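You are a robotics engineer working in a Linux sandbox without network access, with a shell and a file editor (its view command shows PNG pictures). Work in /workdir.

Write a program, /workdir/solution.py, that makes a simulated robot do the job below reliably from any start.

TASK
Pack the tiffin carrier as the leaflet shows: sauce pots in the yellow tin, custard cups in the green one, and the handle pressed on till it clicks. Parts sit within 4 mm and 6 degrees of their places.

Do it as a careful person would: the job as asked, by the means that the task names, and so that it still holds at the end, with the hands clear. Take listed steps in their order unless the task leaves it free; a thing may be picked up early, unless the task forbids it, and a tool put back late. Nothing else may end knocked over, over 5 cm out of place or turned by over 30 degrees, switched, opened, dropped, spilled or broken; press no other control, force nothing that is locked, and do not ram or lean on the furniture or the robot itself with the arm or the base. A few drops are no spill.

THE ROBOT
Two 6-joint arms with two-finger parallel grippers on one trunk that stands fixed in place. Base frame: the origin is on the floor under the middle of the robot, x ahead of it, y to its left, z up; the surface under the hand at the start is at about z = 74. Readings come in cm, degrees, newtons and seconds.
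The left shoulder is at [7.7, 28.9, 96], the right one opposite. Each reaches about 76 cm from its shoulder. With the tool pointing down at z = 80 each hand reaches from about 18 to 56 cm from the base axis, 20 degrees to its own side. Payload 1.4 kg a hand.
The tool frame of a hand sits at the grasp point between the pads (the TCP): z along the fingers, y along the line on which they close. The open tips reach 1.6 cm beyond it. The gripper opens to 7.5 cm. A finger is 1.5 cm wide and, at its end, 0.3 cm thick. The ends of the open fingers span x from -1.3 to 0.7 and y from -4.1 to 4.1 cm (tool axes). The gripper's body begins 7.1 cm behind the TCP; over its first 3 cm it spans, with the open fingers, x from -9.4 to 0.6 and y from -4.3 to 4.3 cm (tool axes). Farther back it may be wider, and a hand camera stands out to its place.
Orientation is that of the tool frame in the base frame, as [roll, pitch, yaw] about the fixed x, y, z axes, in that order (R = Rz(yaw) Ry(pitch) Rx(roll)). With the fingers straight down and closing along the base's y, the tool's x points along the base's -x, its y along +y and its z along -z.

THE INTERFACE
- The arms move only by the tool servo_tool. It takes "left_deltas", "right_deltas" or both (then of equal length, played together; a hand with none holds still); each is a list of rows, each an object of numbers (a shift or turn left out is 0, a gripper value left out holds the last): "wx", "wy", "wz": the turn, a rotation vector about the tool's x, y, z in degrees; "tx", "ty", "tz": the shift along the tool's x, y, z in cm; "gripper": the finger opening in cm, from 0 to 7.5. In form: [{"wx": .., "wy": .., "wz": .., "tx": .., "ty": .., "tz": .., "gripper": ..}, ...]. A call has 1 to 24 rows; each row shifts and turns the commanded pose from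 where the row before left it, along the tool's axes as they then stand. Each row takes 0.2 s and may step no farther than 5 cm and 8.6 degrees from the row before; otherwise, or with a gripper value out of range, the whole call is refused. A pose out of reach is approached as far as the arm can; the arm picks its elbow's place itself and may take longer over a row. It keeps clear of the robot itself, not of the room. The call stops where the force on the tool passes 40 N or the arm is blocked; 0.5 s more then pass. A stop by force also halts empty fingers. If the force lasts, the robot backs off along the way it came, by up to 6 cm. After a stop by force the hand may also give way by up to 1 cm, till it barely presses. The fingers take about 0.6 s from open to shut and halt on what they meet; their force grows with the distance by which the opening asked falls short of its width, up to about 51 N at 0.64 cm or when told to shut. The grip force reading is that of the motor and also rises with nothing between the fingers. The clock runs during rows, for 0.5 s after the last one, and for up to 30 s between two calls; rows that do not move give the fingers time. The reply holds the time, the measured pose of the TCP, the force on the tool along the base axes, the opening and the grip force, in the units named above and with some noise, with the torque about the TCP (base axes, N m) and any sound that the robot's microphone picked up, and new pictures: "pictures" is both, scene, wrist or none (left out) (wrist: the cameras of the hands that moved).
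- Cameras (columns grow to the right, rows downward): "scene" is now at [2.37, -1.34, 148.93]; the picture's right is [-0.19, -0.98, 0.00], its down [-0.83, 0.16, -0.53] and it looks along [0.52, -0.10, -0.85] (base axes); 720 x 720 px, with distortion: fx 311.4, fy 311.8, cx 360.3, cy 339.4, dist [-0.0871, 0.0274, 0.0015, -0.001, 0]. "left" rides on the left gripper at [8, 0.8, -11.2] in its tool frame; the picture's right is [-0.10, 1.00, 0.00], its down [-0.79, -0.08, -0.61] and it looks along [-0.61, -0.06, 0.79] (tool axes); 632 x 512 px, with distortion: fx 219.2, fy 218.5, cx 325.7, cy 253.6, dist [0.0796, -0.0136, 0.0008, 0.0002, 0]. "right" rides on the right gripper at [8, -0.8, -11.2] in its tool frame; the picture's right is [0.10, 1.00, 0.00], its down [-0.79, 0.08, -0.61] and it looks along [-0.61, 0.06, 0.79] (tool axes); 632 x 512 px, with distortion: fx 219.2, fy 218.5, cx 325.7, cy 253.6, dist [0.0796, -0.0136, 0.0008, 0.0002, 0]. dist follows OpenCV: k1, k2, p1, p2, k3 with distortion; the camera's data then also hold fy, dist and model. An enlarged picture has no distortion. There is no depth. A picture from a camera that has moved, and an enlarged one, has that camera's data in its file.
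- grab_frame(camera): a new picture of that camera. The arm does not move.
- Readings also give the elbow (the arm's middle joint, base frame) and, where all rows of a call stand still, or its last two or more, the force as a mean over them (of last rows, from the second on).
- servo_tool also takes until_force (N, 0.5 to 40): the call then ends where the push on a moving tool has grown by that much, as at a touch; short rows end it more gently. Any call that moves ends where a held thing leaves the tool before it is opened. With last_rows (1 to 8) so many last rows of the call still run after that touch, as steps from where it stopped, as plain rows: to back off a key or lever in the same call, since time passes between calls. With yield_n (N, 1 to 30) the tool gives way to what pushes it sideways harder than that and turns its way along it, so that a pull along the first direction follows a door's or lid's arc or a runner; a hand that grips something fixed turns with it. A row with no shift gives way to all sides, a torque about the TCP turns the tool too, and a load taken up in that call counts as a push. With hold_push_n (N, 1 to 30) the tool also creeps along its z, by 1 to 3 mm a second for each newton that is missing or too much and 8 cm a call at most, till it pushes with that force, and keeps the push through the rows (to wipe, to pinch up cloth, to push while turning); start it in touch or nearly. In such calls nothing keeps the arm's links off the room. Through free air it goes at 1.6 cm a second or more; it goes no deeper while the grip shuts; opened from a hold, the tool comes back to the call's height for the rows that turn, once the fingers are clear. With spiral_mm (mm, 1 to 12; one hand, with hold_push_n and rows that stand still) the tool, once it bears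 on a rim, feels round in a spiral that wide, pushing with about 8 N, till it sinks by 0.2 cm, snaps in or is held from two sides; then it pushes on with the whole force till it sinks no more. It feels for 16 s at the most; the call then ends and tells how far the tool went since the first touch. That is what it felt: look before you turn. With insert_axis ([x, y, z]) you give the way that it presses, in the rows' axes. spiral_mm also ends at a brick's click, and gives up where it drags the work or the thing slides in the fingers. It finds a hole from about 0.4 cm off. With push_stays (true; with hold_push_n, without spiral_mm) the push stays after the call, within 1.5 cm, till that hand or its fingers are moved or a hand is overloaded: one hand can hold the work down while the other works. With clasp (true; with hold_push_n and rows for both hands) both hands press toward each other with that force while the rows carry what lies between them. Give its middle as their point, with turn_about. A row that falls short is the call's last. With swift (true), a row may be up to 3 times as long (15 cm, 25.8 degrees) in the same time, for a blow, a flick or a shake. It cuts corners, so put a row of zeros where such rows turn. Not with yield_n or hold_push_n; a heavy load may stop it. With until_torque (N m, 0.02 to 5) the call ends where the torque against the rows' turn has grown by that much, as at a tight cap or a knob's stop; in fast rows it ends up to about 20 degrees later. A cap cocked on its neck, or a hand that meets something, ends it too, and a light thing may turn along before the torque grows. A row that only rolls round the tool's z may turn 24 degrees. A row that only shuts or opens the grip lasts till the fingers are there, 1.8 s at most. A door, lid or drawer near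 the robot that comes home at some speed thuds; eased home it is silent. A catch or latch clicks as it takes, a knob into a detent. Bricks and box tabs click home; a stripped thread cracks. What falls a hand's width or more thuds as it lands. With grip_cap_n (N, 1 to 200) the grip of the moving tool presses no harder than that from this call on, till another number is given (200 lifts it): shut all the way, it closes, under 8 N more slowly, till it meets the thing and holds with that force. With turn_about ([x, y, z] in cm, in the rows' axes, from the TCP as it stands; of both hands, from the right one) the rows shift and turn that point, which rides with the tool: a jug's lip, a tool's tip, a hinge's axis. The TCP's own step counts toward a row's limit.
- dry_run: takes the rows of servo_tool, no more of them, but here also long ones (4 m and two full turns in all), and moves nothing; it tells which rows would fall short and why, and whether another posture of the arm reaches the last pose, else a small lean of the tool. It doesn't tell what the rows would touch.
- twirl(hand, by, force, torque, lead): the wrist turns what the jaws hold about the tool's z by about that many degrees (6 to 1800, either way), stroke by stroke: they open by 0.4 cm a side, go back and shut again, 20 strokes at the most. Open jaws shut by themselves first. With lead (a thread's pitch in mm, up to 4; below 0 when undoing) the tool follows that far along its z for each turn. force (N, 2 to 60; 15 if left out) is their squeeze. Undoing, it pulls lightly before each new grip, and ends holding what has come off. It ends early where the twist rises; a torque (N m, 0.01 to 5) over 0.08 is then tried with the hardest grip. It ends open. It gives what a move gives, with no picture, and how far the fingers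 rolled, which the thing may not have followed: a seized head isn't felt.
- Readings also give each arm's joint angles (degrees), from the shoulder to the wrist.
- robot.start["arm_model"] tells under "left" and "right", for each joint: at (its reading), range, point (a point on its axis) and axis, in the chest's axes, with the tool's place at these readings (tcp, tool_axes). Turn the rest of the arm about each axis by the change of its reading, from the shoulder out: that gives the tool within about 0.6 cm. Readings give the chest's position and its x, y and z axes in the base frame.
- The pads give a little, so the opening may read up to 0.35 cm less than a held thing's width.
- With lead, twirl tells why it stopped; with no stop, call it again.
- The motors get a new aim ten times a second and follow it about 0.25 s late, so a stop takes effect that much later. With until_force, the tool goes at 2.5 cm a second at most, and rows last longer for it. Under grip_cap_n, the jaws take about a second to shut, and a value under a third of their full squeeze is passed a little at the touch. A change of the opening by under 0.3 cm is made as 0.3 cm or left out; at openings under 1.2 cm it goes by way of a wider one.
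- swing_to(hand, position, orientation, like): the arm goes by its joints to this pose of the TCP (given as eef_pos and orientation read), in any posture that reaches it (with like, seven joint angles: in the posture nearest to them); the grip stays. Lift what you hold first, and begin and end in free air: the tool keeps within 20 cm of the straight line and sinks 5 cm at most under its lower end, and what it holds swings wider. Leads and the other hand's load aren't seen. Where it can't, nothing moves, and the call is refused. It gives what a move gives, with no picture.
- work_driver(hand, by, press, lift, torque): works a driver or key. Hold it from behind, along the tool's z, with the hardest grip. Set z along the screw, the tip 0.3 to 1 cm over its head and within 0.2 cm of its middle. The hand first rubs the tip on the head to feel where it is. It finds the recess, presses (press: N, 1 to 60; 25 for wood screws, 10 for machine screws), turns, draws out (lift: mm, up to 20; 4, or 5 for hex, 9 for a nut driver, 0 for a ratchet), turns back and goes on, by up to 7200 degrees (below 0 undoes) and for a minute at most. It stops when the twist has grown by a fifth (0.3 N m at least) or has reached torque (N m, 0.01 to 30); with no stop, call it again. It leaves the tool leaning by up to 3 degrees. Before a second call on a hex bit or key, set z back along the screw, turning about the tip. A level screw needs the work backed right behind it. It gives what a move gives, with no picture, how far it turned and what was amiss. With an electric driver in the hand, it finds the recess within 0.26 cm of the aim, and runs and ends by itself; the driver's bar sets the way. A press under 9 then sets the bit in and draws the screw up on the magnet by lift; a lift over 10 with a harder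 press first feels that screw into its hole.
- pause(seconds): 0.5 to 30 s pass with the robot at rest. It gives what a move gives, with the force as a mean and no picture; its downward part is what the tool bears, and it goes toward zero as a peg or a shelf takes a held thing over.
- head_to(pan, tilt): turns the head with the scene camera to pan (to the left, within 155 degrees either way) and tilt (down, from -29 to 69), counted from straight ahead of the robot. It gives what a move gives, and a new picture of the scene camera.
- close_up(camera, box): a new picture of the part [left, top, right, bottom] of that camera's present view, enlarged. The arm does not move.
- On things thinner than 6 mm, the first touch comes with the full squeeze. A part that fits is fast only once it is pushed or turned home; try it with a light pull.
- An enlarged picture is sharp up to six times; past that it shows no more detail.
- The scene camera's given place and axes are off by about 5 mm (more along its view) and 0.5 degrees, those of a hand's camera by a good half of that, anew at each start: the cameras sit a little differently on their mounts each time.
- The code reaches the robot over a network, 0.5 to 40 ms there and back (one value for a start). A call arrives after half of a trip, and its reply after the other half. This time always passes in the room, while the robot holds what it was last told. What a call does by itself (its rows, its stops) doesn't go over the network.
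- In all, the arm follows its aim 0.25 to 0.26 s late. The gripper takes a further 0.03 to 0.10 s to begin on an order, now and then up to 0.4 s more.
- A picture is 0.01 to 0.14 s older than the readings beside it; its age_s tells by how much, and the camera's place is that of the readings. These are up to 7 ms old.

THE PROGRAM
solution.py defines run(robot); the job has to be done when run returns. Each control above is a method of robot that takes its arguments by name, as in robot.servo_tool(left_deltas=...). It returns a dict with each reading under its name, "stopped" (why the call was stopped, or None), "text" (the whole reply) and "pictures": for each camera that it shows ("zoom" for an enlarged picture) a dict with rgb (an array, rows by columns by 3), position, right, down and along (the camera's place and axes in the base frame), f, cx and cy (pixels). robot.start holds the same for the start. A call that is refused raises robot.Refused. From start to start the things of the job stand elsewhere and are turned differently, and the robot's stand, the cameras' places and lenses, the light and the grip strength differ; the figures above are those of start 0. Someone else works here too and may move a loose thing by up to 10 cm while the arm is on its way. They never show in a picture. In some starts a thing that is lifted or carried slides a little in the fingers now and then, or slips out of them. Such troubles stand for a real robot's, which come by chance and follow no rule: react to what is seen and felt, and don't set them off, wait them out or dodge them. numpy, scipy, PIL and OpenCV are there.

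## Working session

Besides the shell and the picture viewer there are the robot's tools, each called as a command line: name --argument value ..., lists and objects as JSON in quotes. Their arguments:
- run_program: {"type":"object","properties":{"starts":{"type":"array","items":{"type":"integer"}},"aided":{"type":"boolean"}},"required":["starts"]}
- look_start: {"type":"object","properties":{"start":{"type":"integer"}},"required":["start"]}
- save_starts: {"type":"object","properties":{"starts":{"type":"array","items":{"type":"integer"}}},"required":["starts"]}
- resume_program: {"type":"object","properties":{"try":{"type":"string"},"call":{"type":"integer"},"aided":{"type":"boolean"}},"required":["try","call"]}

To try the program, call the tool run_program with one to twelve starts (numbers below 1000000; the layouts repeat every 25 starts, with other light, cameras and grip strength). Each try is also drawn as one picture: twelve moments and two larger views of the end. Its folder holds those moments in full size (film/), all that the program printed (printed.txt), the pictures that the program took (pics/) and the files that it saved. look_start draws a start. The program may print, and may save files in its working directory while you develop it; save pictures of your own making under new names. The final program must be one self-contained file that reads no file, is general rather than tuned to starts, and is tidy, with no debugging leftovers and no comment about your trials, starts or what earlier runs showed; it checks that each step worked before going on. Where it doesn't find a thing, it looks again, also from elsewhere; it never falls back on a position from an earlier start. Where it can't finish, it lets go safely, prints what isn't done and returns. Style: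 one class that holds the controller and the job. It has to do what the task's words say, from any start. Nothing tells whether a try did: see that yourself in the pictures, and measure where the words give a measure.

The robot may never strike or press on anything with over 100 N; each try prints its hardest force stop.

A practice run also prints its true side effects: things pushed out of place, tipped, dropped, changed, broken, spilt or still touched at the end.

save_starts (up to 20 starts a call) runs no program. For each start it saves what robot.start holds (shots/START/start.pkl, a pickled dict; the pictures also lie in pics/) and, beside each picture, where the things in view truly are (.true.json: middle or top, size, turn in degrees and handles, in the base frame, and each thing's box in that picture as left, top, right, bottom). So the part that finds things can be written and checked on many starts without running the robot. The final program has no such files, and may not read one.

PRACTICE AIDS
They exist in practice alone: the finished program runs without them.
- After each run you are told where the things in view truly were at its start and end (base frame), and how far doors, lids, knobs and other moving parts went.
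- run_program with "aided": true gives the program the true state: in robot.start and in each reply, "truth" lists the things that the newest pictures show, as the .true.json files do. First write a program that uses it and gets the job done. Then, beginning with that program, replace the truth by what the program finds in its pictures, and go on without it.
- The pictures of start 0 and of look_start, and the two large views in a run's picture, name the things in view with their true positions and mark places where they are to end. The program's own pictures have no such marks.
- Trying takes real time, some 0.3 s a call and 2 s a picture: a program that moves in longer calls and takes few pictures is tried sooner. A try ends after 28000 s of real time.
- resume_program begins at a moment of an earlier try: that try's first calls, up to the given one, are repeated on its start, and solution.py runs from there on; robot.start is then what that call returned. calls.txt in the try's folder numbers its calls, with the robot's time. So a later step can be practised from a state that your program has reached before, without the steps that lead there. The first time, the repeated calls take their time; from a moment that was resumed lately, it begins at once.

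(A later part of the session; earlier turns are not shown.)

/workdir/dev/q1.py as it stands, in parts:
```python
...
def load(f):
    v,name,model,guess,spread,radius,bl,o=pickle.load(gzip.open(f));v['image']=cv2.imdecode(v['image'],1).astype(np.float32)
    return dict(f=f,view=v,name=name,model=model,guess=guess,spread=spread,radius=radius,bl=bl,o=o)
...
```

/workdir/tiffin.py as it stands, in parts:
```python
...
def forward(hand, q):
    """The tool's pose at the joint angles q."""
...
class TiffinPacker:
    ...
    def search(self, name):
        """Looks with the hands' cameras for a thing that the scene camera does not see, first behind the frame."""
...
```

```bash
cd /workdir; python3 - <<'EOF'
import pickle,numpy as np,sys
sys.path.insert(0,'/workdir');import tiffin as t
np.set_printoptions(precision=1,suppress=True,linewidth=200)
for d,a0,a1 in(('038_start60',496,514),('038_start58',614,633)):
  print(d)
  for n,h,held,L,b,path,a in pickle.load(open('/workdir/runs/%s/moves.pkl'%d,'rb')):
    if h=='right' and a0<n<a1:
        print(n,held,L,'before',t.forward(h,b[2])[:3,3],'lead',b[0]-b[2],'after',t.forward(h,a[2])[:3,3],'lead',a[0]-a[2],'way',a[1].astype(int),'goal',t.forward(h,path[-1])[:3,3],'zdir',t.forward(h,a[2])[:3,2].round(2))
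        if not held and L>12: print(np.array([t.forward(h,q)[:3,3] for q in path[:14]]).T)
EOF
grep "PLAN handle" runs/038_start*/log.txt | cut -c1-140; ls runs/038_start60/film
```

```text
038_start60
497 handle 1 before [37.8 -0.1 96.9] lead [ 0.   0.3 -0.1 -1.7 -0.4 -0.6] after [37.8 -0.1 96.9] lead [ 0.   0.3 -0.1 -1.7 -0.4 -1. ] way [-1  1  1 -1 -1 -1] goal [37.8 -0.1 96.9] zdir [ 0.3  0.9 -0.2]
498 handle 1 before [37.8 -0.1 96.9] lead [ 0.   0.3 -0.1 -1.7 -0.4 -1. ] after [37.8 -0.1 96.9] lead [ 0.   0.3 -0.1 -1.7 -0.4 -0.7] way [-1  1  1 -1 -1 -1] goal [37.8 -0.1 96.9] zdir [ 0.3  0.9 -0.2]
502 handle 5 before [37.8 -0.1 96.9] lead [ 0.   0.3 -0.1 -1.7 -0.4 -0.7] after [38.  -0.1 96.1] lead [ 0.   0.8 -0.1 -0.4  0.6  0.6] way [-1  1  1 -1  1  1] goal [37.9 -0.2 95.3] zdir [ 0.3  0.9 -0.1]
503 handle 6 before [38.  -0.1 96.1] lead [ 0.   0.8 -0.1 -0.4  0.6  0.6] after [38.  -0.2 96.2] lead [-0.1 -1.  -1.9  1.5 -0.8 -0.6] way [-1 -1 -1  1 -1 -1] goal [38.1 -0.2 95.9] zdir [ 0.2  1.  -0.1]
504 handle 7 before [38.  -0.2 96.2] lead [-0.1 -1.  -1.9  1.5 -0.8 -0.6] after [37.9  0.1 96.1] lead [ 0.7 -1.1  0.3 -0.3  1.6  0.4] way [ 1 -1  1 -1  1  1] goal [37.8 -0.1 95.9] zdir [ 0.3  0.9 -0.1]
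505 handle 6 before [37.9  0.1 96.1] lead [ 0.7 -1.1  0.3 -0.3  1.6  0.4] after [38.  -0.2 95.5] lead [-0.3  0.6 -1.1  0.8 -0.8 -0.7] way [-1  1 -1  1 -1 -1] goal [38.  -0.3 95.8] zdir [ 0.2  1.  -0.2]
511 None 11 before [38.  -0.1 95.7] lead [ 0.1  0.3 -0.1 -1.  -0.4 -0.3] after [36.6 -6.  97.4] lead [-0.1 -1.5  0.3  1.4 -0.7 -1. ] way [-1 -1  1  1 -1 -1] goal [36.4 -6.2 96.6] zdir [ 0.3  1.  -0.1]
513 None 32 before [36.6 -6.  97.4] lead [-0.1 -1.5  0.3  1.4 -0.7 -1. ] after [ 21.4 -45.2 107.6] lead [-0.1  0.7 -1.7  1.4  1.1  0.9] way [-1  1 -1  1  1  1] goal [ 21.5 -45.5 107.6] zdir [ 0.2 -0.2 -0.9]
[[ 36.6  36.6  36.6  36.6  36.6  36.6  36.6  36.6  36.6  36.8  37.5  38.5  39.7  41. ]
 [ -6.1  -6.1  -6.1  -6.1  -6.1  -6.1  -6.1  -6.1  -6.1  -6.3  -7.   -8.1  -9.8 -12. ]
 [ 98.9 100.3 101.7 103.2 104.6 106.1 107.5 109.  110.4 110.3 110.1 109.8 109.3 108.7]]
038_start58
615 handle 1 before [39.7 -8.2 99.6] lead [ 0.8 -2.5 -0.1  0.1 -0.  -2.2] after [39.7 -8.2 99.6] lead [ 1.  -2.5 -0.1  0.2  0.1 -2. ] way [ 1 -1 -1  1  1 -1] goal [39.7 -8.2 99.6] zdir [ 0.4  0.9 -0.2]
616 handle 1 before [39.7 -8.2 99.6] lead [ 1.  -2.5 -0.1  0.2  0.1 -2. ] after [39.7 -8.2 99.6] lead [ 1.  -0.9 -0.2  0.4  0.1 -1.9] way [ 1  1 -1  1  1 -1] goal [39.7 -8.1 99.5] zdir [ 0.4  0.9 -0.2]
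620 handle 5 before [39.7 -8.2 99.6] lead [ 1.  -0.9 -0.2  0.4  0.1 -1.9] after [39.9 -8.1 98.9] lead [ 0.4 -0.1  2.  -1.4 -1.1 -0.6] way [-1  1  1 -1 -1  1] goal [39.6 -8.3 97.9] zdir [ 0.4  0.9 -0.2]
621 handle 5 before [39.9 -8.1 98.9] lead [ 0.4 -0.1  2.  -1.4 -1.1 -0.6] after [39.8 -8.3 98.9] lead [ 0.2 -1.8  0.1  2.  -1.4 -1.5] way [-1 -1 -1  1 -1 -1] goal [39.8 -8.4 98.6] zdir [ 0.4  0.9 -0.2]
622 handle 8 before [39.8 -8.3 98.9] lead [ 0.2 -1.8  0.1  2.  -1.4 -1.5] after [39.7 -8.2 98.6] lead [ 1.1 -2.3  2.   1.4  0.7 -0.4] way [ 1 -1  1  1  1  1] goal [39.5 -8.2 98.6] zdir [ 0.4  0.9 -0.2]
623 handle 6 before [39.7 -8.2 98.6] lead [ 1.1 -2.3  2.   1.4  0.7 -0.4] after [39.8 -8.4 98.4] lead [-0.  -0.5  0.6  2.1 -1.9 -2.1] way [-1  1 -1  1 -1 -1] goal [39.7 -8.5 98.3] zdir [ 0.4  0.9 -0.2]
624 handle 5 before [39.8 -8.4 98.4] lead [-0.  -0.5  0.6  2.1 -1.9 -2.1] after [39.6 -8.2 97.9] lead [ 1.1 -0.8  2.1 -0.   0.9 -0. ] way [ 1  1  1 -1  1  1] goal [39.7 -8.2 98.1] zdir [ 0.4  0.9 -0.2]
630 None 10 before [39.8 -8.1 98.2] lead [ 0.9 -1.   0.3  0.4  0.  -1.7] after [ 37.6 -13.  100.8] lead [ 0.  -2.8  1.8  2.9 -1.  -2.1] way [-1 -1  1  1 -1 -1] goal [ 37.4 -13.4  99.9] zdir [ 0.4  0.9 -0.2]
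632 None 28 before [ 37.6 -13.  100.8] lead [ 0.  -2.8  1.8  2.9 -1.  -2.1] after [ 20.7 -44.  107.3] lead [-1.4 -0.4 -0.5  0.3  0.  -1.4] way [-1  1 -1  1  1  1] goal [ 21.5 -45.5 107.6] zdir [ 0.2 -0.2 -1. ]
[[ 37.6  37.6  37.6  37.6  37.6  37.7  37.8  38.3  38.9  39.7  40.4  40.9  41.1  40.8]
 [-13.  -13.  -13.  -13.  -13.  -13.  -13.2 -13.9 -15.1 -16.8 -19.  -21.6 -24.5 -27.7]
 [102.2 103.5 104.9 106.2 107.5 108.9 108.8 108.6 108.3 107.9 107.3 106.8 106.2 105.6]]
runs/038_start53/log.txt:615   758s PLAN handle right grasp [-0.5 -1.1  4.8] lean 30 relay [37.7  1.1 75.6] yaw 180 cost 1.6 3.2s
runs/038_start53/log.txt:644   808s PLAN handle left grasp [-0.5 -1.1  4.9] lean 30 direct [ 45.3 -15.6  91.2] yaw 110 cost 1.3 0.4s
runs/038_start57/log.txt:589   690s PLAN handle right grasp [-0.4  1.1  5.1] lean 31 direct [47.5 -7.9 90.5] yaw -50 cost 1.6 0.3s
runs/038_start58/log.txt:538   613s PLAN handle right grasp [-0.2  1.   5.1] lean 20 direct [41.4 -7.6 90.2] yaw 122 cost 4.2 2.4s
runs/038_start58/log.txt:567   641s PLAN handle right grasp [-0.5  1.1  5.1] lean 34 direct [41.4 -7.6 90.2] yaw 122 cost 8.6 5.9s
runs/038_start58/log.txt:646   729s PLAN handle right grasp [-0.2 -0.9  5.3] lean 61 direct [41.4 -7.6 90.2] yaw 122 cost 10.3 0.5s
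runs/038_start59/log.txt:478   566s PLAN handle right grasp [-0.2  1.   5.1] lean 22 direct [ 44.4 -12.7  89.9] yaw 113 cost 1.8 0.3s
runs/038_start60/log.txt:459   537s PLAN handle right grasp [-0.5  1.1  4.9] lean 25 direct [37.7  0.6 90.1] yaw 134 cost 3.6 3.5s
runs/038_start60/log.txt:520   607s PLAN handle right grasp [-0.7 -1.   4.8] lean 45 relay [ 44.6 -44.9  74.5] yaw 180 cost 4.1 3.4s
runs/038_start60/log.txt:545   660s PLAN handle right grasp [-0.2 -1.   4.9] lean 9 direct [37.7  0.6 90.1] yaw 134 cost 1.7 0.3s
runs/038_start60/log.txt:559   680s PLAN handle right grasp [-0.2 -1.   4.9] lean 9 direct [37.7  0.6 90.1] yaw 134 cost 1.4 3.9s
runs/038_start61/log.txt:574   646s PLAN handle right grasp [-0.4  1.   5.3] lean 31 direct [36.9 -0.3 91.5] yaw 133 cost 2.0 0.3s
00_0s.png
01_33s.png
02_61s.png
03_96s.png
04_129s.png
05_181s.png
06_229s.png
07_321s.png
08_399s.png
09_553s.png
10_659s.png
11_768s.png
```

```bash
cd /workdir; cat > /tmp/st3.py <<'EOF'
import re,glob,collections,numpy as np,sys
np.set_printoptions(precision=2,suppress=True,linewidth=200)
T=collections.defaultdict(list);L=collections.defaultdict(list)
for f in sorted(sum([glob.glob('/workdir/runs/%s_start*/log.txt'%a) for a in sys.argv[1:]],[])):
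    name=None;prev=0;took=False
    for l in open(f):
        m=re.search(r'PLAN (.*?) (left|right) grasp (\[.*?\]) lean (\d+) (\w+)',l)
        if m: name=m[1].split()[-1] if 'blue' not in m[1] else 'rice';took=False;info=(f[14:25],m[2][0],m[3],m[5])
        if 'PRESS' in l: name=None
        m=re.search(r'straight rest \[(.*?)\] open ([\d.]+) grip ([\d.]+)',l)
        if m and name:
            r=np.array(m[1].split(),float);g=float(m[3])
            if g>3 and not took: T[name].append(r[2]);took=True
            elif g<1 and took:
                L[name].append(r[2]);
                if name=='handle' and info[3]=='direct': print(info,'take %.2f'%T[name][-1],'back',r)
                name=None
for k in T: print(k,'take z %.2f sd %.2f'%(np.mean(T[k]),np.std(T[k])),'| let go z %.2f sd %.2f'%(np.mean(L[k]),np.std(L[k])),len(L[k]))
EOF
python3 /tmp/st3.py 027 029 035 038
```

```text
('027_start31', 'l', '[-0.7 -1.   4.8]', 'direct') take 0.42 back [-0.39 -0.12  0.31 -0.04  0.06  0.01]
('027_start35', 'r', '[-0.5  1.1  5.1]', 'direct') take 0.57 back [-0.27 -0.53 -0.74 -0.49  1.79 -0.3 ]
('027_start37', 'r', '[-0.5 -1.1  5.1]', 'direct') take 0.35 back [-0.23 -0.18 -1.   -1.88  1.06  0.12]
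('029_start29', 'r', '[-0.4  1.1  5.1]', 'direct') take 0.61 back [-0.35  0.07 -0.37  0.22  0.69  0.1 ]
('029_start29', 'r', '[-0.2  1.   5.1]', 'direct') take -0.26 back [-0.35  0.09  0.82  0.5   0.35 -0.22]
('029_start29', 'r', '[-0.2  0.9  5.3]', 'direct') take 1.05 back [-0.06 -0.16  0.39 -0.14  0.   -0.1 ]
('029_start29', 'r', '[-0.2  1.   5.1]', 'direct') take 0.22 back [ 0.31  0.09  0.16  0.13 -0.71 -0.01]
('029_start29', 'r', '[-0.4  1.1  5.1]', 'direct') take 0.41 back [ 0.14  0.08  0.39  0.09 -0.43  0.06]
('029_start29', 'r', '[-0.2 -1.   5.1]', 'direct') take 0.69 back [ 0.48  0.02  0.23  0.14 -0.99  0.02]
('029_start33', 'r', '[-0.5  1.   5.3]', 'direct') take 0.48 back [-0.08 -0.07 -0.49 -0.44  1.19 -0.33]
('029_start4/', 'r', '[-0.4  1.1  5.1]', 'direct') take 1.34 back [-0.32 -0.37 -1.26 -0.82  2.25 -0.59]
('029_start54', 'r', '[-0.2  0.9  5.3]', 'direct') take 1.23 back [-0.38 -0.09 -0.76 -0.77  1.41  0.43]
('029_start56', 'r', '[-0.2 -1.   5.1]', 'direct') take 0.41 back [-0.05  0.05 -0.26 -0.08  0.6  -0.04]
('029_start62', 'r', '[-0.4 -1.1  5.1]', 'direct') take 0.83 back [-0.41 -0.04 -1.07 -1.44  1.72  0.5 ]
('035_start25', 'r', '[-0.2 -1.   4.9]', 'direct') take 0.18 back [-0.1  -0.12 -0.3  -0.07  0.4   0.01]
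('035_start26', 'r', '[-0.2 -1.   4.9]', 'direct') take 0.81 back [-0.01 -0.21 -0.53  0.04  1.19 -0.03]
('035_start27', 'r', '[-0.5 -1.   5.3]', 'direct') take 1.80 back [-0.59 -0.22 -1.45 -1.59  2.31  0.08]
('035_start30', 'r', '[-0.2 -1.   5.1]', 'direct') take 0.00 back [-0.19 -0.26 -0.85 -0.74  1.89 -0.32]
('035_start79', 'r', '[-0.4  1.1  5.1]', 'direct') take 1.75 back [-0.18 -0.29 -1.07 -0.59  1.49 -0.04]
('035_start81', 'l', '[-0.7 -1.   4.9]', 'direct') take 0.14 back [-0.25  0.06 -0.36  0.48  0.82 -0.38]
('038_start53', 'l', '[-0.5 -1.1  4.9]', 'direct') take 0.24 back [-0.25  0.16 -0.07  0.68  0.37 -0.21]
('038_start57', 'r', '[-0.4  1.1  5.1]', 'direct') take 1.11 back [-0.3  -0.   -0.61 -0.07  1.17 -0.07]
('038_start58', 'r', '[-0.5  1.1  5.1]', 'direct') take 1.03 back [-0.28 -0.39 -0.91 -0.82  2.02 -0.53]
('038_start59', 'r', '[-0.2  1.   5.1]', 'direct') take 0.83 back [-0.53 -0.04 -1.1  -1.1   1.91  0.09]
('038_start60', 'r', '[-0.5  1.1  4.9]', 'direct') take 0.62 back [-0.24 -0.12 -0.77 -0.81  1.02  0.26]
('038_start60', 'r', '[-0.2 -1.   4.9]', 'direct') take 0.06 back [-0.04 -0.15 -0.61 -0.96  1.3  -0.03]
('038_start61', 'r', '[-0.4  1.   5.3]', 'direct') take 1.86 back [-0.45 -0.26 -0.83 -0.74  1.44  0.01]
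frame take z 0.77 sd 0.16 | let go z -0.35 sd 0.35 21
rice take z 0.82 sd 0.34 | let go z -0.59 sd 0.26 23
tin take z 0.62 sd 0.51 | let go z -0.13 sd 0.28 57
pot take z 0.24 sd 0.36 | let go z 0.04 sd 0.28 84
cup take z 0.13 sd 0.26 | let go z -0.09 sd 0.25 52
lid take z 0.65 sd 0.31 | let go z -0.04 sd 0.28 21
handle take z 0.62 sd 0.54 | let go z -0.46 sd 0.54 32
```

```bash
cd /workdir && cat solution.py && wc -l src/*.py && cat src/7_job.py
```

```text
import sys; sys.path.insert(0,'/workdir/dev')
from spy import *
  149 src/1_geometry.py
  224 src/2_shapes.py
  215 src/3_matching.py
  297 src/4_motion.py
  331 src/5_seeing.py
  191 src/6_planning.py
  397 src/7_job.py
 1804 total

    # ------------------------------------------------------------ handling the parts

    def look_poses(self, hand, point, heights):
        """Clear tool poses from which a hand's camera sees a point of the table."""
        way, cloud = point - shoulder(hand), self.cloud()
        heading = math.degrees(math.atan2(way[1], way[0]))
        for tilt, height in itertools.product((5, 20, 35), heights):
            tool = shift(point) @ pinch(0, 0, 0, heading, tilt) @ shift(-height * Z)
            body = self.body(hand, self.arms[hand]["opening"])
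            room = min(self.clearance(hand, body, tool, cloud), *self.room_gaps(body, tool))
            if self.strain(hand, tool) < 1.2 and room >= 3:
                yield tool

    def meet(self, hand):
        """Before a hand's first grasp, learns its errors from a look at a large part, from a safe height."""
        if self.arms[hand]["seen at"] is not None:
            return
        self.calibrate_camera(hand)
        large = [(norm(place[:3, 3] - shoulder(hand)) + 15 * (name not in TINS), name)
                 for name, place in self.standing() if name in (*TINS, "frame", "lid")]
        for _, name in sorted(large):
            tool = next(self.look_poses(hand, self.places[name][:3, 3], (15, 20, 26)), None)
            if tool is not None:
                self.travel(hand, tool, 3.0)
                if self.sight(hand, name, 4.0):
                    return
        raise RuntimeError(f"the {hand} hand's camera finds none of the parts")

    def search(self, name):
        """Looks with the hands' cameras for a thing that the scene camera does not see, first behind the frame."""
        spots = [np.array([x, y, self.table]) for x in (56, 34) for y in (-22, 2, -46, 26)]
        if "frame" in self.places:
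            spots.insert(0, self.places["frame"][:3, 3] + 11 * X)
        for spot in spots:
            hand = "left" if spot[1] > 0 else "right"
            tool = next(self.look_poses(hand, spot, (26, 21, 16)), None)
            if tool is None:
                continue
            self.park("right" if hand == "left" else "left")
            self.meet(hand)
            self.travel(hand, tool, 3.0)
            self.detect(self.view(hand, spot + hoops(14, [0]), 1.0))
            if name in self.places:
                self.park(hand)
                return
        raise RuntimeError(f"the {name} is nowhere to be seen")

    def reach_for(self, hand, name, tool, way):
        """Puts the open fingers around a part, guided by the hand's camera."""
        back = way["back"]
        clear = self.depth(name, way["place"], tool, back)
        self.set_opening(hand, way["opening"])
        self.travel(hand, shift(back * (clear + 2.5)) @ tool)
        inside = self.at_frame(name, way["place"]) or self.exposure(hand, tool, name, way["place"]) < 0.5
        for distance, radius in ((clear + 0.5, 1.5), (0.4, 0.8)):
            if not (self.sight(hand, name, radius) or inside and self.sight(hand, "frame", radius)):
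                if not inside:
                    del self.places[name]
                raise RuntimeError(f"the {name} is not where it was")
            if radius > 1:
                self.settle(hand, shift(back * distance) @ tool, 0.25)
            else:
                self.go_straight(hand, shift(back * distance) @ tool, 0.6)
        self.sight(hand, name, 0.8)
        self.settle(hand, tool, 0.2)
        if norm(change(self.tool(hand), tool)[:3]) > 0.7:
            raise RuntimeError(f"the fingers do not come to rest around the {name}")

    def take(self, hand, name, grasp, way):
        """Grips a part, lifts it free and measures how it lies in the fingers."""
        place = way["place"]
        self.reach_for(hand, name, place @ grasp["tool"], way)
        self.sounds = ""
        hold = inv(self.tool(hand)) @ place
        self.held = {"hand": hand, "name": name, "grasp": grasp, "hold": hold, "measured": False}
        del self.places[name]
        self.servo(hand, [{"gripper": 0}, {}, {}], grip_cap_n=grasp["force"])
        self.arms[hand]["opening"] = self.reply[hand + "_opening"]
        self.go_straight(hand, shift(Z * self.rise(name, place)) @ self.tool(hand), 0.5)
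        self.check_hold()

    def frame_view(self):
        points = apply(self.places["frame"], self.model("frame")["cloud"])
        if self.held:
            points = np.vstack([points, apply(self.held_pose(), self.model(self.held["name"])["cloud"])])
        return self.view("scene", points, 1.5)

    def refit_frame(self, view):
        """Measures the frame anew; while a hand hides part of it, the old measure stands unless it fits worse."""
        old = self.quality(view, "frame", self.places["frame"]) if self.held else 0.0
        place, quality = self.resting_fit(view, "frame", self.places["frame"], 8)
        if quality > max(0.5, old + 0.08):
            self.places["frame"] = place
        return max(quality, old) > 0.5

    def locate(self):
        """Measures the held part against the frame with two cameras; returns whether the hand's one saw the frame."""
        hand, scene = self.held["hand"], self.frame_view()
        found = self.refit_frame(scene)
        self.check_hold()
        sighted = self.sight(hand, "frame", 0.8) or found and self.sight(hand, "frame", 2.0)
        if not (sighted or found):
            raise RuntimeError("the frame is not where it was")
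        self.sight_held(scene)
        return sighted

    def misses(self, slot):
        """The ways from both ends of the held part to where they are at a pose against the frame."""
        ends = np.outer((-0.8, 0.8), self.model(self.held["name"])["size"] * X) + Z * self.mouth()
        return apply(self.places["frame"] @ slot, ends) - apply(self.held_pose(), ends)

    def align(self, slot, tolerance):
        """Brings the held part to a pose against the frame."""
        hand, name = self.held["hand"], self.held["name"]
        for attempt in range(9):
            sure = self.locate() or name not in SEATS
            tool = self.places["frame"] @ slot @ inv(self.held["hold"])
            if gap(self.body(hand, self.arms[hand]["opening"]), tool, self.cloud()) < -0.2:
                raise RuntimeError(f"the {name} has slid too far in the fingers")
            if sure and norm(self.misses(slot) * [1, 1, 0.5], axis=1).max() < tolerance * (1 + attempt / 5):
                return
            self.settle(hand, tool, 0.7 * tolerance)
        raise RuntimeError(f"the {name} does not come into line with its place")

    def sink(self, goal):
        """Lowers the held part to a pose, and on by as much as friction has held the arm back."""
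        hand = self.held["hand"]
        self.go_straight(hand, goal @ inv(self.held["hold"]), 0.4)
        short = (self.held_pose() - goal)[2, 3]
        if short > 0.25:
            self.go_straight(hand, shift(-short * Z) @ self.tool(hand), 0.4)

    def wiggle(self, goal):
        """Lowers the held part to a pose; while it is caught, wiggles it with a growing push, then eases off."""
        hand, hold = self.held["hand"], self.held["hold"]
        lead, way = self.arms[hand]["aim"] - self.read_joints(hand), self.arms[hand]["way"]
        self.go_straight(hand, goal @ inv(hold), 0.4)
        for stroke in range(12):
            short = (self.held_pose() - goal)[2, 3]
            if short < 0.45:
                break
            step = np.r_[apply(turn(Z, 137 * stroke), 0.15 * X) + (short - 0.3) * Z, 1.5 * (-1) ** stroke * Z]
            self.go_straight(hand, changed(goal, step) @ inv(hold), 0.15)
        if stroke:
            self.aim(hand, np.linspace(self.arms[hand]["aim"], self.read_joints(hand) + lead, 4)[1:])
            self.arms[hand]["way"] = way

    def thread(self, slot):
        """Starts a held tin or the handle on the rods' tips; where it stays caught, lifts it and aims anew."""
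        hand, name = self.held["hand"], self.held["name"]
        height = ROD_TOP + 0.4 - self.mouth() - slot[2, 3]
        started = shift(Z * max(height - 2, 0.1)) @ slot
        for _ in range(3):
            self.align(shift(Z * height) @ slot, 0.12)
            self.wiggle(self.places["frame"] @ started)
            self.locate()
            misses = self.misses(started)
            if norm(misses[:, :2], axis=1).max() < 0.55 and misses[:, 2].min() > -0.75:
                return
            self.go_straight(hand, shift(Z * (2.5 + misses[:, 2].max())) @ self.tool(hand), 0.5)
        raise RuntimeError(f"the {name} does not go onto the rods")

    def let_go(self, way):
        """Opens the fingers and draws them back."""
        hand, name, place = self.held["hand"], self.held["name"], self.held_pose()
        self.places[name], self.held = place, None
        self.set_opening(hand, way["opening"])
        tool = self.tool(hand)
        self.go_straight(hand, shift(way["back"] * (self.depth(name, place, tool, way["back"]) + 2)) @ tool, 0.6)

    def leave(self, goals):
        """Sets the held part down at one of the goals, lets go and draws back."""
        hand, name = self.held["hand"], self.held["name"]
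        grasp = dict(self.held["grasp"], tool=inv(self.held["hold"]))
        way = self.options(hand, name, goals, {0: grasp}).get(0)
        if way is None:
            raise RuntimeError(f"the {name} lies too askew in the fingers to be put in its place")
        goal = way["place"]
        rise = self.rise(name, goal)
        self.travel(hand, shift(Z * rise) @ goal @ grasp["tool"], 1.2 if name == "frame" else 2.5)
        if self.at_frame(name, goal):
            slot = inv(self.places["frame"]) @ goal
            self.align(shift(Z * rise) @ slot, 0.35)
            if name in (*TINS, "handle"):
                self.thread(slot)
            else:
                self.align(shift(Z * (0.9 if name == "lid" else 0.15)) @ slot, 0.12)
            if name in (*TINS, "lid"):
                self.sink(self.places["frame"] @ slot)
            self.daring = 0.0
        else:
            with contextlib.suppress(RuntimeError):
                self.check_hold()
            self.settle(hand, shift(Z * 0.8) @ goal @ inv(self.held["hold"]), 0.25)
            self.sink(goal)
        self.let_go(way)

    def carry(self, name, goals):
        """Moves a part to one of the goals or, on its way there, to a free spot."""
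        hand, grasp, way, goals = self.plan(name, goals)
        self.meet(hand)
        self.take(hand, name, grasp, way)
        self.leave(goals)

    def put_aside(self):
        """Sets the held part down on the nearest free spot of the table."""
        hand, name, here = self.held["hand"], self.held["name"], self.held_pose()
        if self.at_frame(name, here):
            self.go_straight(hand, shift(Z * self.rise(name, here)) @ self.tool(hand), 0.6)
        try:
            self.check_hold()
        except RuntimeError:
            if self.reply[hand + "_opening"] < 0.4 * self.held["grasp"]["width"]:
                self.held = None
                return
        spots = self.free_spots(name, lambda spot: norm(spot - here[:3, 3]) / 8)
        goals = [place for _, spot in spots[:24:4] for place in self.stances(name, spot, tipped(here))]
        if name == "handle" and abs(self.held["hold"][2, 2]) > 0.7:
            goals = [shift(spot) @ turn(Z, angle) for _, spot in spots[:24:4] for angle in range(0, 180, 30)]
        self.leave(goals)

    def set_down(self):
        """The last resort for a held part: lowers it until it touches what is under it, and lets go."""
        hand, grasp = self.held["hand"], self.held["grasp"]
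        height = apply(self.held_pose(), self.model(self.held["name"])["cloud"])[:, 2].min() - self.table
        with contextlib.suppress(RuntimeError):
            self.go_straight(hand, shift(-height * Z) @ self.tool(hand), 0.5, until_force=12)
        if self.held:
            self.let_go({"opening": grasp["width"] + 2 * grasp["play"], "back": Z})

    def press(self):
        """Grips the resting handle from above and presses it down, harder and harder, until it clicks."""
        self.unbook("handle")
        hand, grasp, way = self.pressing_grasp()
        self.meet(hand)
        self.reach_for(hand, "handle", way["place"] @ grasp["tool"], way)
        self.servo(hand, [{"gripper": 0}, {}, {}], grip_cap_n=grasp["force"])
        start, rest = self.tool(hand), self.arms[hand]["aim"]
        jacobian = self.jacobian(hand, apply(inv(start) @ way["place"], Z * GRIP_Z))
        try:
            for force in np.arange(4, 31, 3):
                drift = change(start, self.tool(hand))[:2]
                if self.clicked() or norm(drift) > 1.0:
                    break
                push = np.degrees(jacobian[:3].T @ np.r_[-4 * drift, -force]) / STIFFNESS
                self.aim(hand, np.linspace(self.arms[hand]["aim"], rest + push, 4)[1:])
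        finally:
            self.aim(hand, np.linspace(self.arms[hand]["aim"], rest, 7)[1:])
            self.set_opening(hand, way["opening"] + 1)
            self.go_straight(hand, shift(4 * way["back"]) @ self.tool(hand), 0.6)
        if not self.clicked():
            raise RuntimeError("the handle did not click")

    def clicked(self):
        return "snap" in self.sounds or "click" in self.sounds

    def clear_hands(self):
        for way_down in (self.put_aside, self.put_aside, self.set_down):
            if self.held:
                self.attempt(way_down)
        for hand in SIDE:
            self.park(hand)

    # ------------------------------------------------------------ the job

    def survey(self):
        """Brings the places of all things up to date; one that shows nowhere else is taken to be hidden."""
        for name, place in self.standing():
            if self.at_frame(name, place):
                self.book(name, inv(self.places["frame"]) @ place)
        view, hidden_places = self.table_view(), {}
        for name, place in self.standing():
            if KIND[name] in HOLDER and lean(place) > 8:
                del self.places[name]
                continue
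            found, quality = (self.lying_fit("scene", place) if name == "handle"
                              else self.resting_fit(view, name, place, 4))
            if quality > 0.55:
                self.places[name] = found
                continue
            del self.places[name]
            if name != "frame" or quality > 0.3:
                hidden_places[name] = place
        self.detect(view)
        self.places = {**hidden_places, **self.places}

    def find_in_frame(self, view, name):
        """Looks for a part in and around the places where it belongs, and books it as it lies; returns its slot."""
        frame, slots = self.places["frame"], self.slots(name)
        searches = [(slots, [0.5, 0.5, 0.04, 3, 3, 5], 1.0, 0.53), (slots, [1.5] * 3 + [12] * 3, 2.5, 0.6)]
        if name == "handle":
            toppled = [slots[0] @ shift(Z) @ turn(Z, angle) @ turn(X, roll) @ shift(-2.9 * Z)
                       for angle in range(-30, 31, 12) for roll in (-125, -95, 95, 125)]
            searches.append((toppled, [1.5, 1.5, 0.7, 10, 10, 8], 4.0, 0.6))
        for guesses, spread, radius, enough in searches:
            place, quality, _ = max((self.match(view, name, frame @ guess, spread, radius) for guess in guesses),
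                                    key=lambda found: found[1])
            if quality > enough and self.at_frame(name, place):
                self.book(name, inv(frame) @ place)
                return min(slots, key=lambda slot: norm((self.packed[name] - slot)[:3, 3]))
        return None

    def verify(self, view, name):
        """Measures how a part sits in the frame; one that sits badly no longer counts as packed."""
        self.unbook(name)
        self.refit_frame(view)
        slot = self.find_in_frame(view, name)
        if slot is None:
            del self.places[name]
            raise RuntimeError(f"the {name} is not in the carrier")
        found, tries = self.packed[name], [attempt[0] for attempt in self.attempts]
        offset = change(slot, found, self.model(name)["centre"])[:3]
        strict = name != "handle" and tries[-1] == name and tries.count(name) <= 3
        most_offset = 0.27 if strict and name not in SEATS else 0.35
        most_lean = 1.2 if strict and name in SEATS else 3.5
        if norm(offset) < most_offset and lean(found) < most_lean or name == "handle" and self.clicked():
            if name in TINS:
                self.book(name, shift(np.clip(offset, -LUG_PLAY, LUG_PLAY) * [1, 1, 0]) @ slot)
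            else:
                self.book(name, shift(slot[:3, 3] + offset * [1, 1, 0]) @ turn(Z, yaw(found)))
        else:
            self.unbook(name)

    def inspect(self):
        """Checks the uppermost parts in the frame, and whether a lost part has fallen into it."""
        view = self.frame_view()
        for name in self.undone()[:1]:
            if name in self.missing() and any(attempt[0] == name for attempt in self.attempts):
                self.find_in_frame(view, name)
        top = STEPS[max([-1] + [STEPS.index(name) for name in self.packed])]
        for name in [name for name in self.packed if name == top or KIND[name] == KIND[top] in HOLDER]:
            self.verify(view, name)
        self.refit_frame(view)

    def prepare(self):
        """Takes both arms out of the way and finds the table."""
        self.reply = self.robot.head_to(pan=-12, tilt=58)
        self.lenses["scene"] = self.reply["pictures"]["scene"]
        for hand in SIDE:
            top = self.raised(hand, self.tool(hand), max(0.0, self.table + 27 - self.tool(hand)[2, 3]))
            up = self.line(hand, self.tool(hand), top, 2.0)
            self.follow(hand, up + self.sweep(hand, top, self.tool(hand, PARKED)))
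        self.survey()
        self.level()
        self.places = {}

    def undone(self):
        steps = [name for name in STEPS if name not in self.packed]
        return steps or ([] if self.clicked() else ["the handle's click"])

    def advance(self):
        """Looks at how things stand and does the next thing that is to be done."""
        self.clear_hands()
        self.survey()
        if "frame" not in self.places:
            self.search("frame")
        self.inspect()
        if "handle" in self.packed:
            if not self.clicked():
                self.press()
            return
        name = self.undone()[0]
        if name not in self.places:
            self.search(name)
        goals = [] if self.packed or self.at_frame(name, self.places[name]) else self.frame_goals()
        if goals:
            self.carry("frame", goals[:1])
        elif KIND[name] in HOLDER and tipped(self.places[name]):
            self.carry(name, self.righting_goals(name))
        else:
            self.carry(name, [self.places["frame"] @ slot for slot in self.slots(name)])

    def attempt(self, step):
        """Whether a step went through."""
        try:
            step()
            return True
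        except (RuntimeError, ValueError, self.robot.Refused) as trouble:
            self.report(trouble)
            return False

    def run(self):
        troubles = 0 if self.attempt(self.prepare) or self.attempt(self.prepare) else math.inf
        for _ in range(60):
            if not self.undone() or troubles > 12:
                break
            troubles += not self.attempt(self.advance)
        self.attempt(self.clear_hands)
        print("Not done: " + ", ".join(self.undone()) if self.undone() else "The tiffin carrier is packed.")

    def report(self, trouble):
        print(f"Trying anew: {trouble}")


def run(robot):
    TiffinPacker(robot).run()
```

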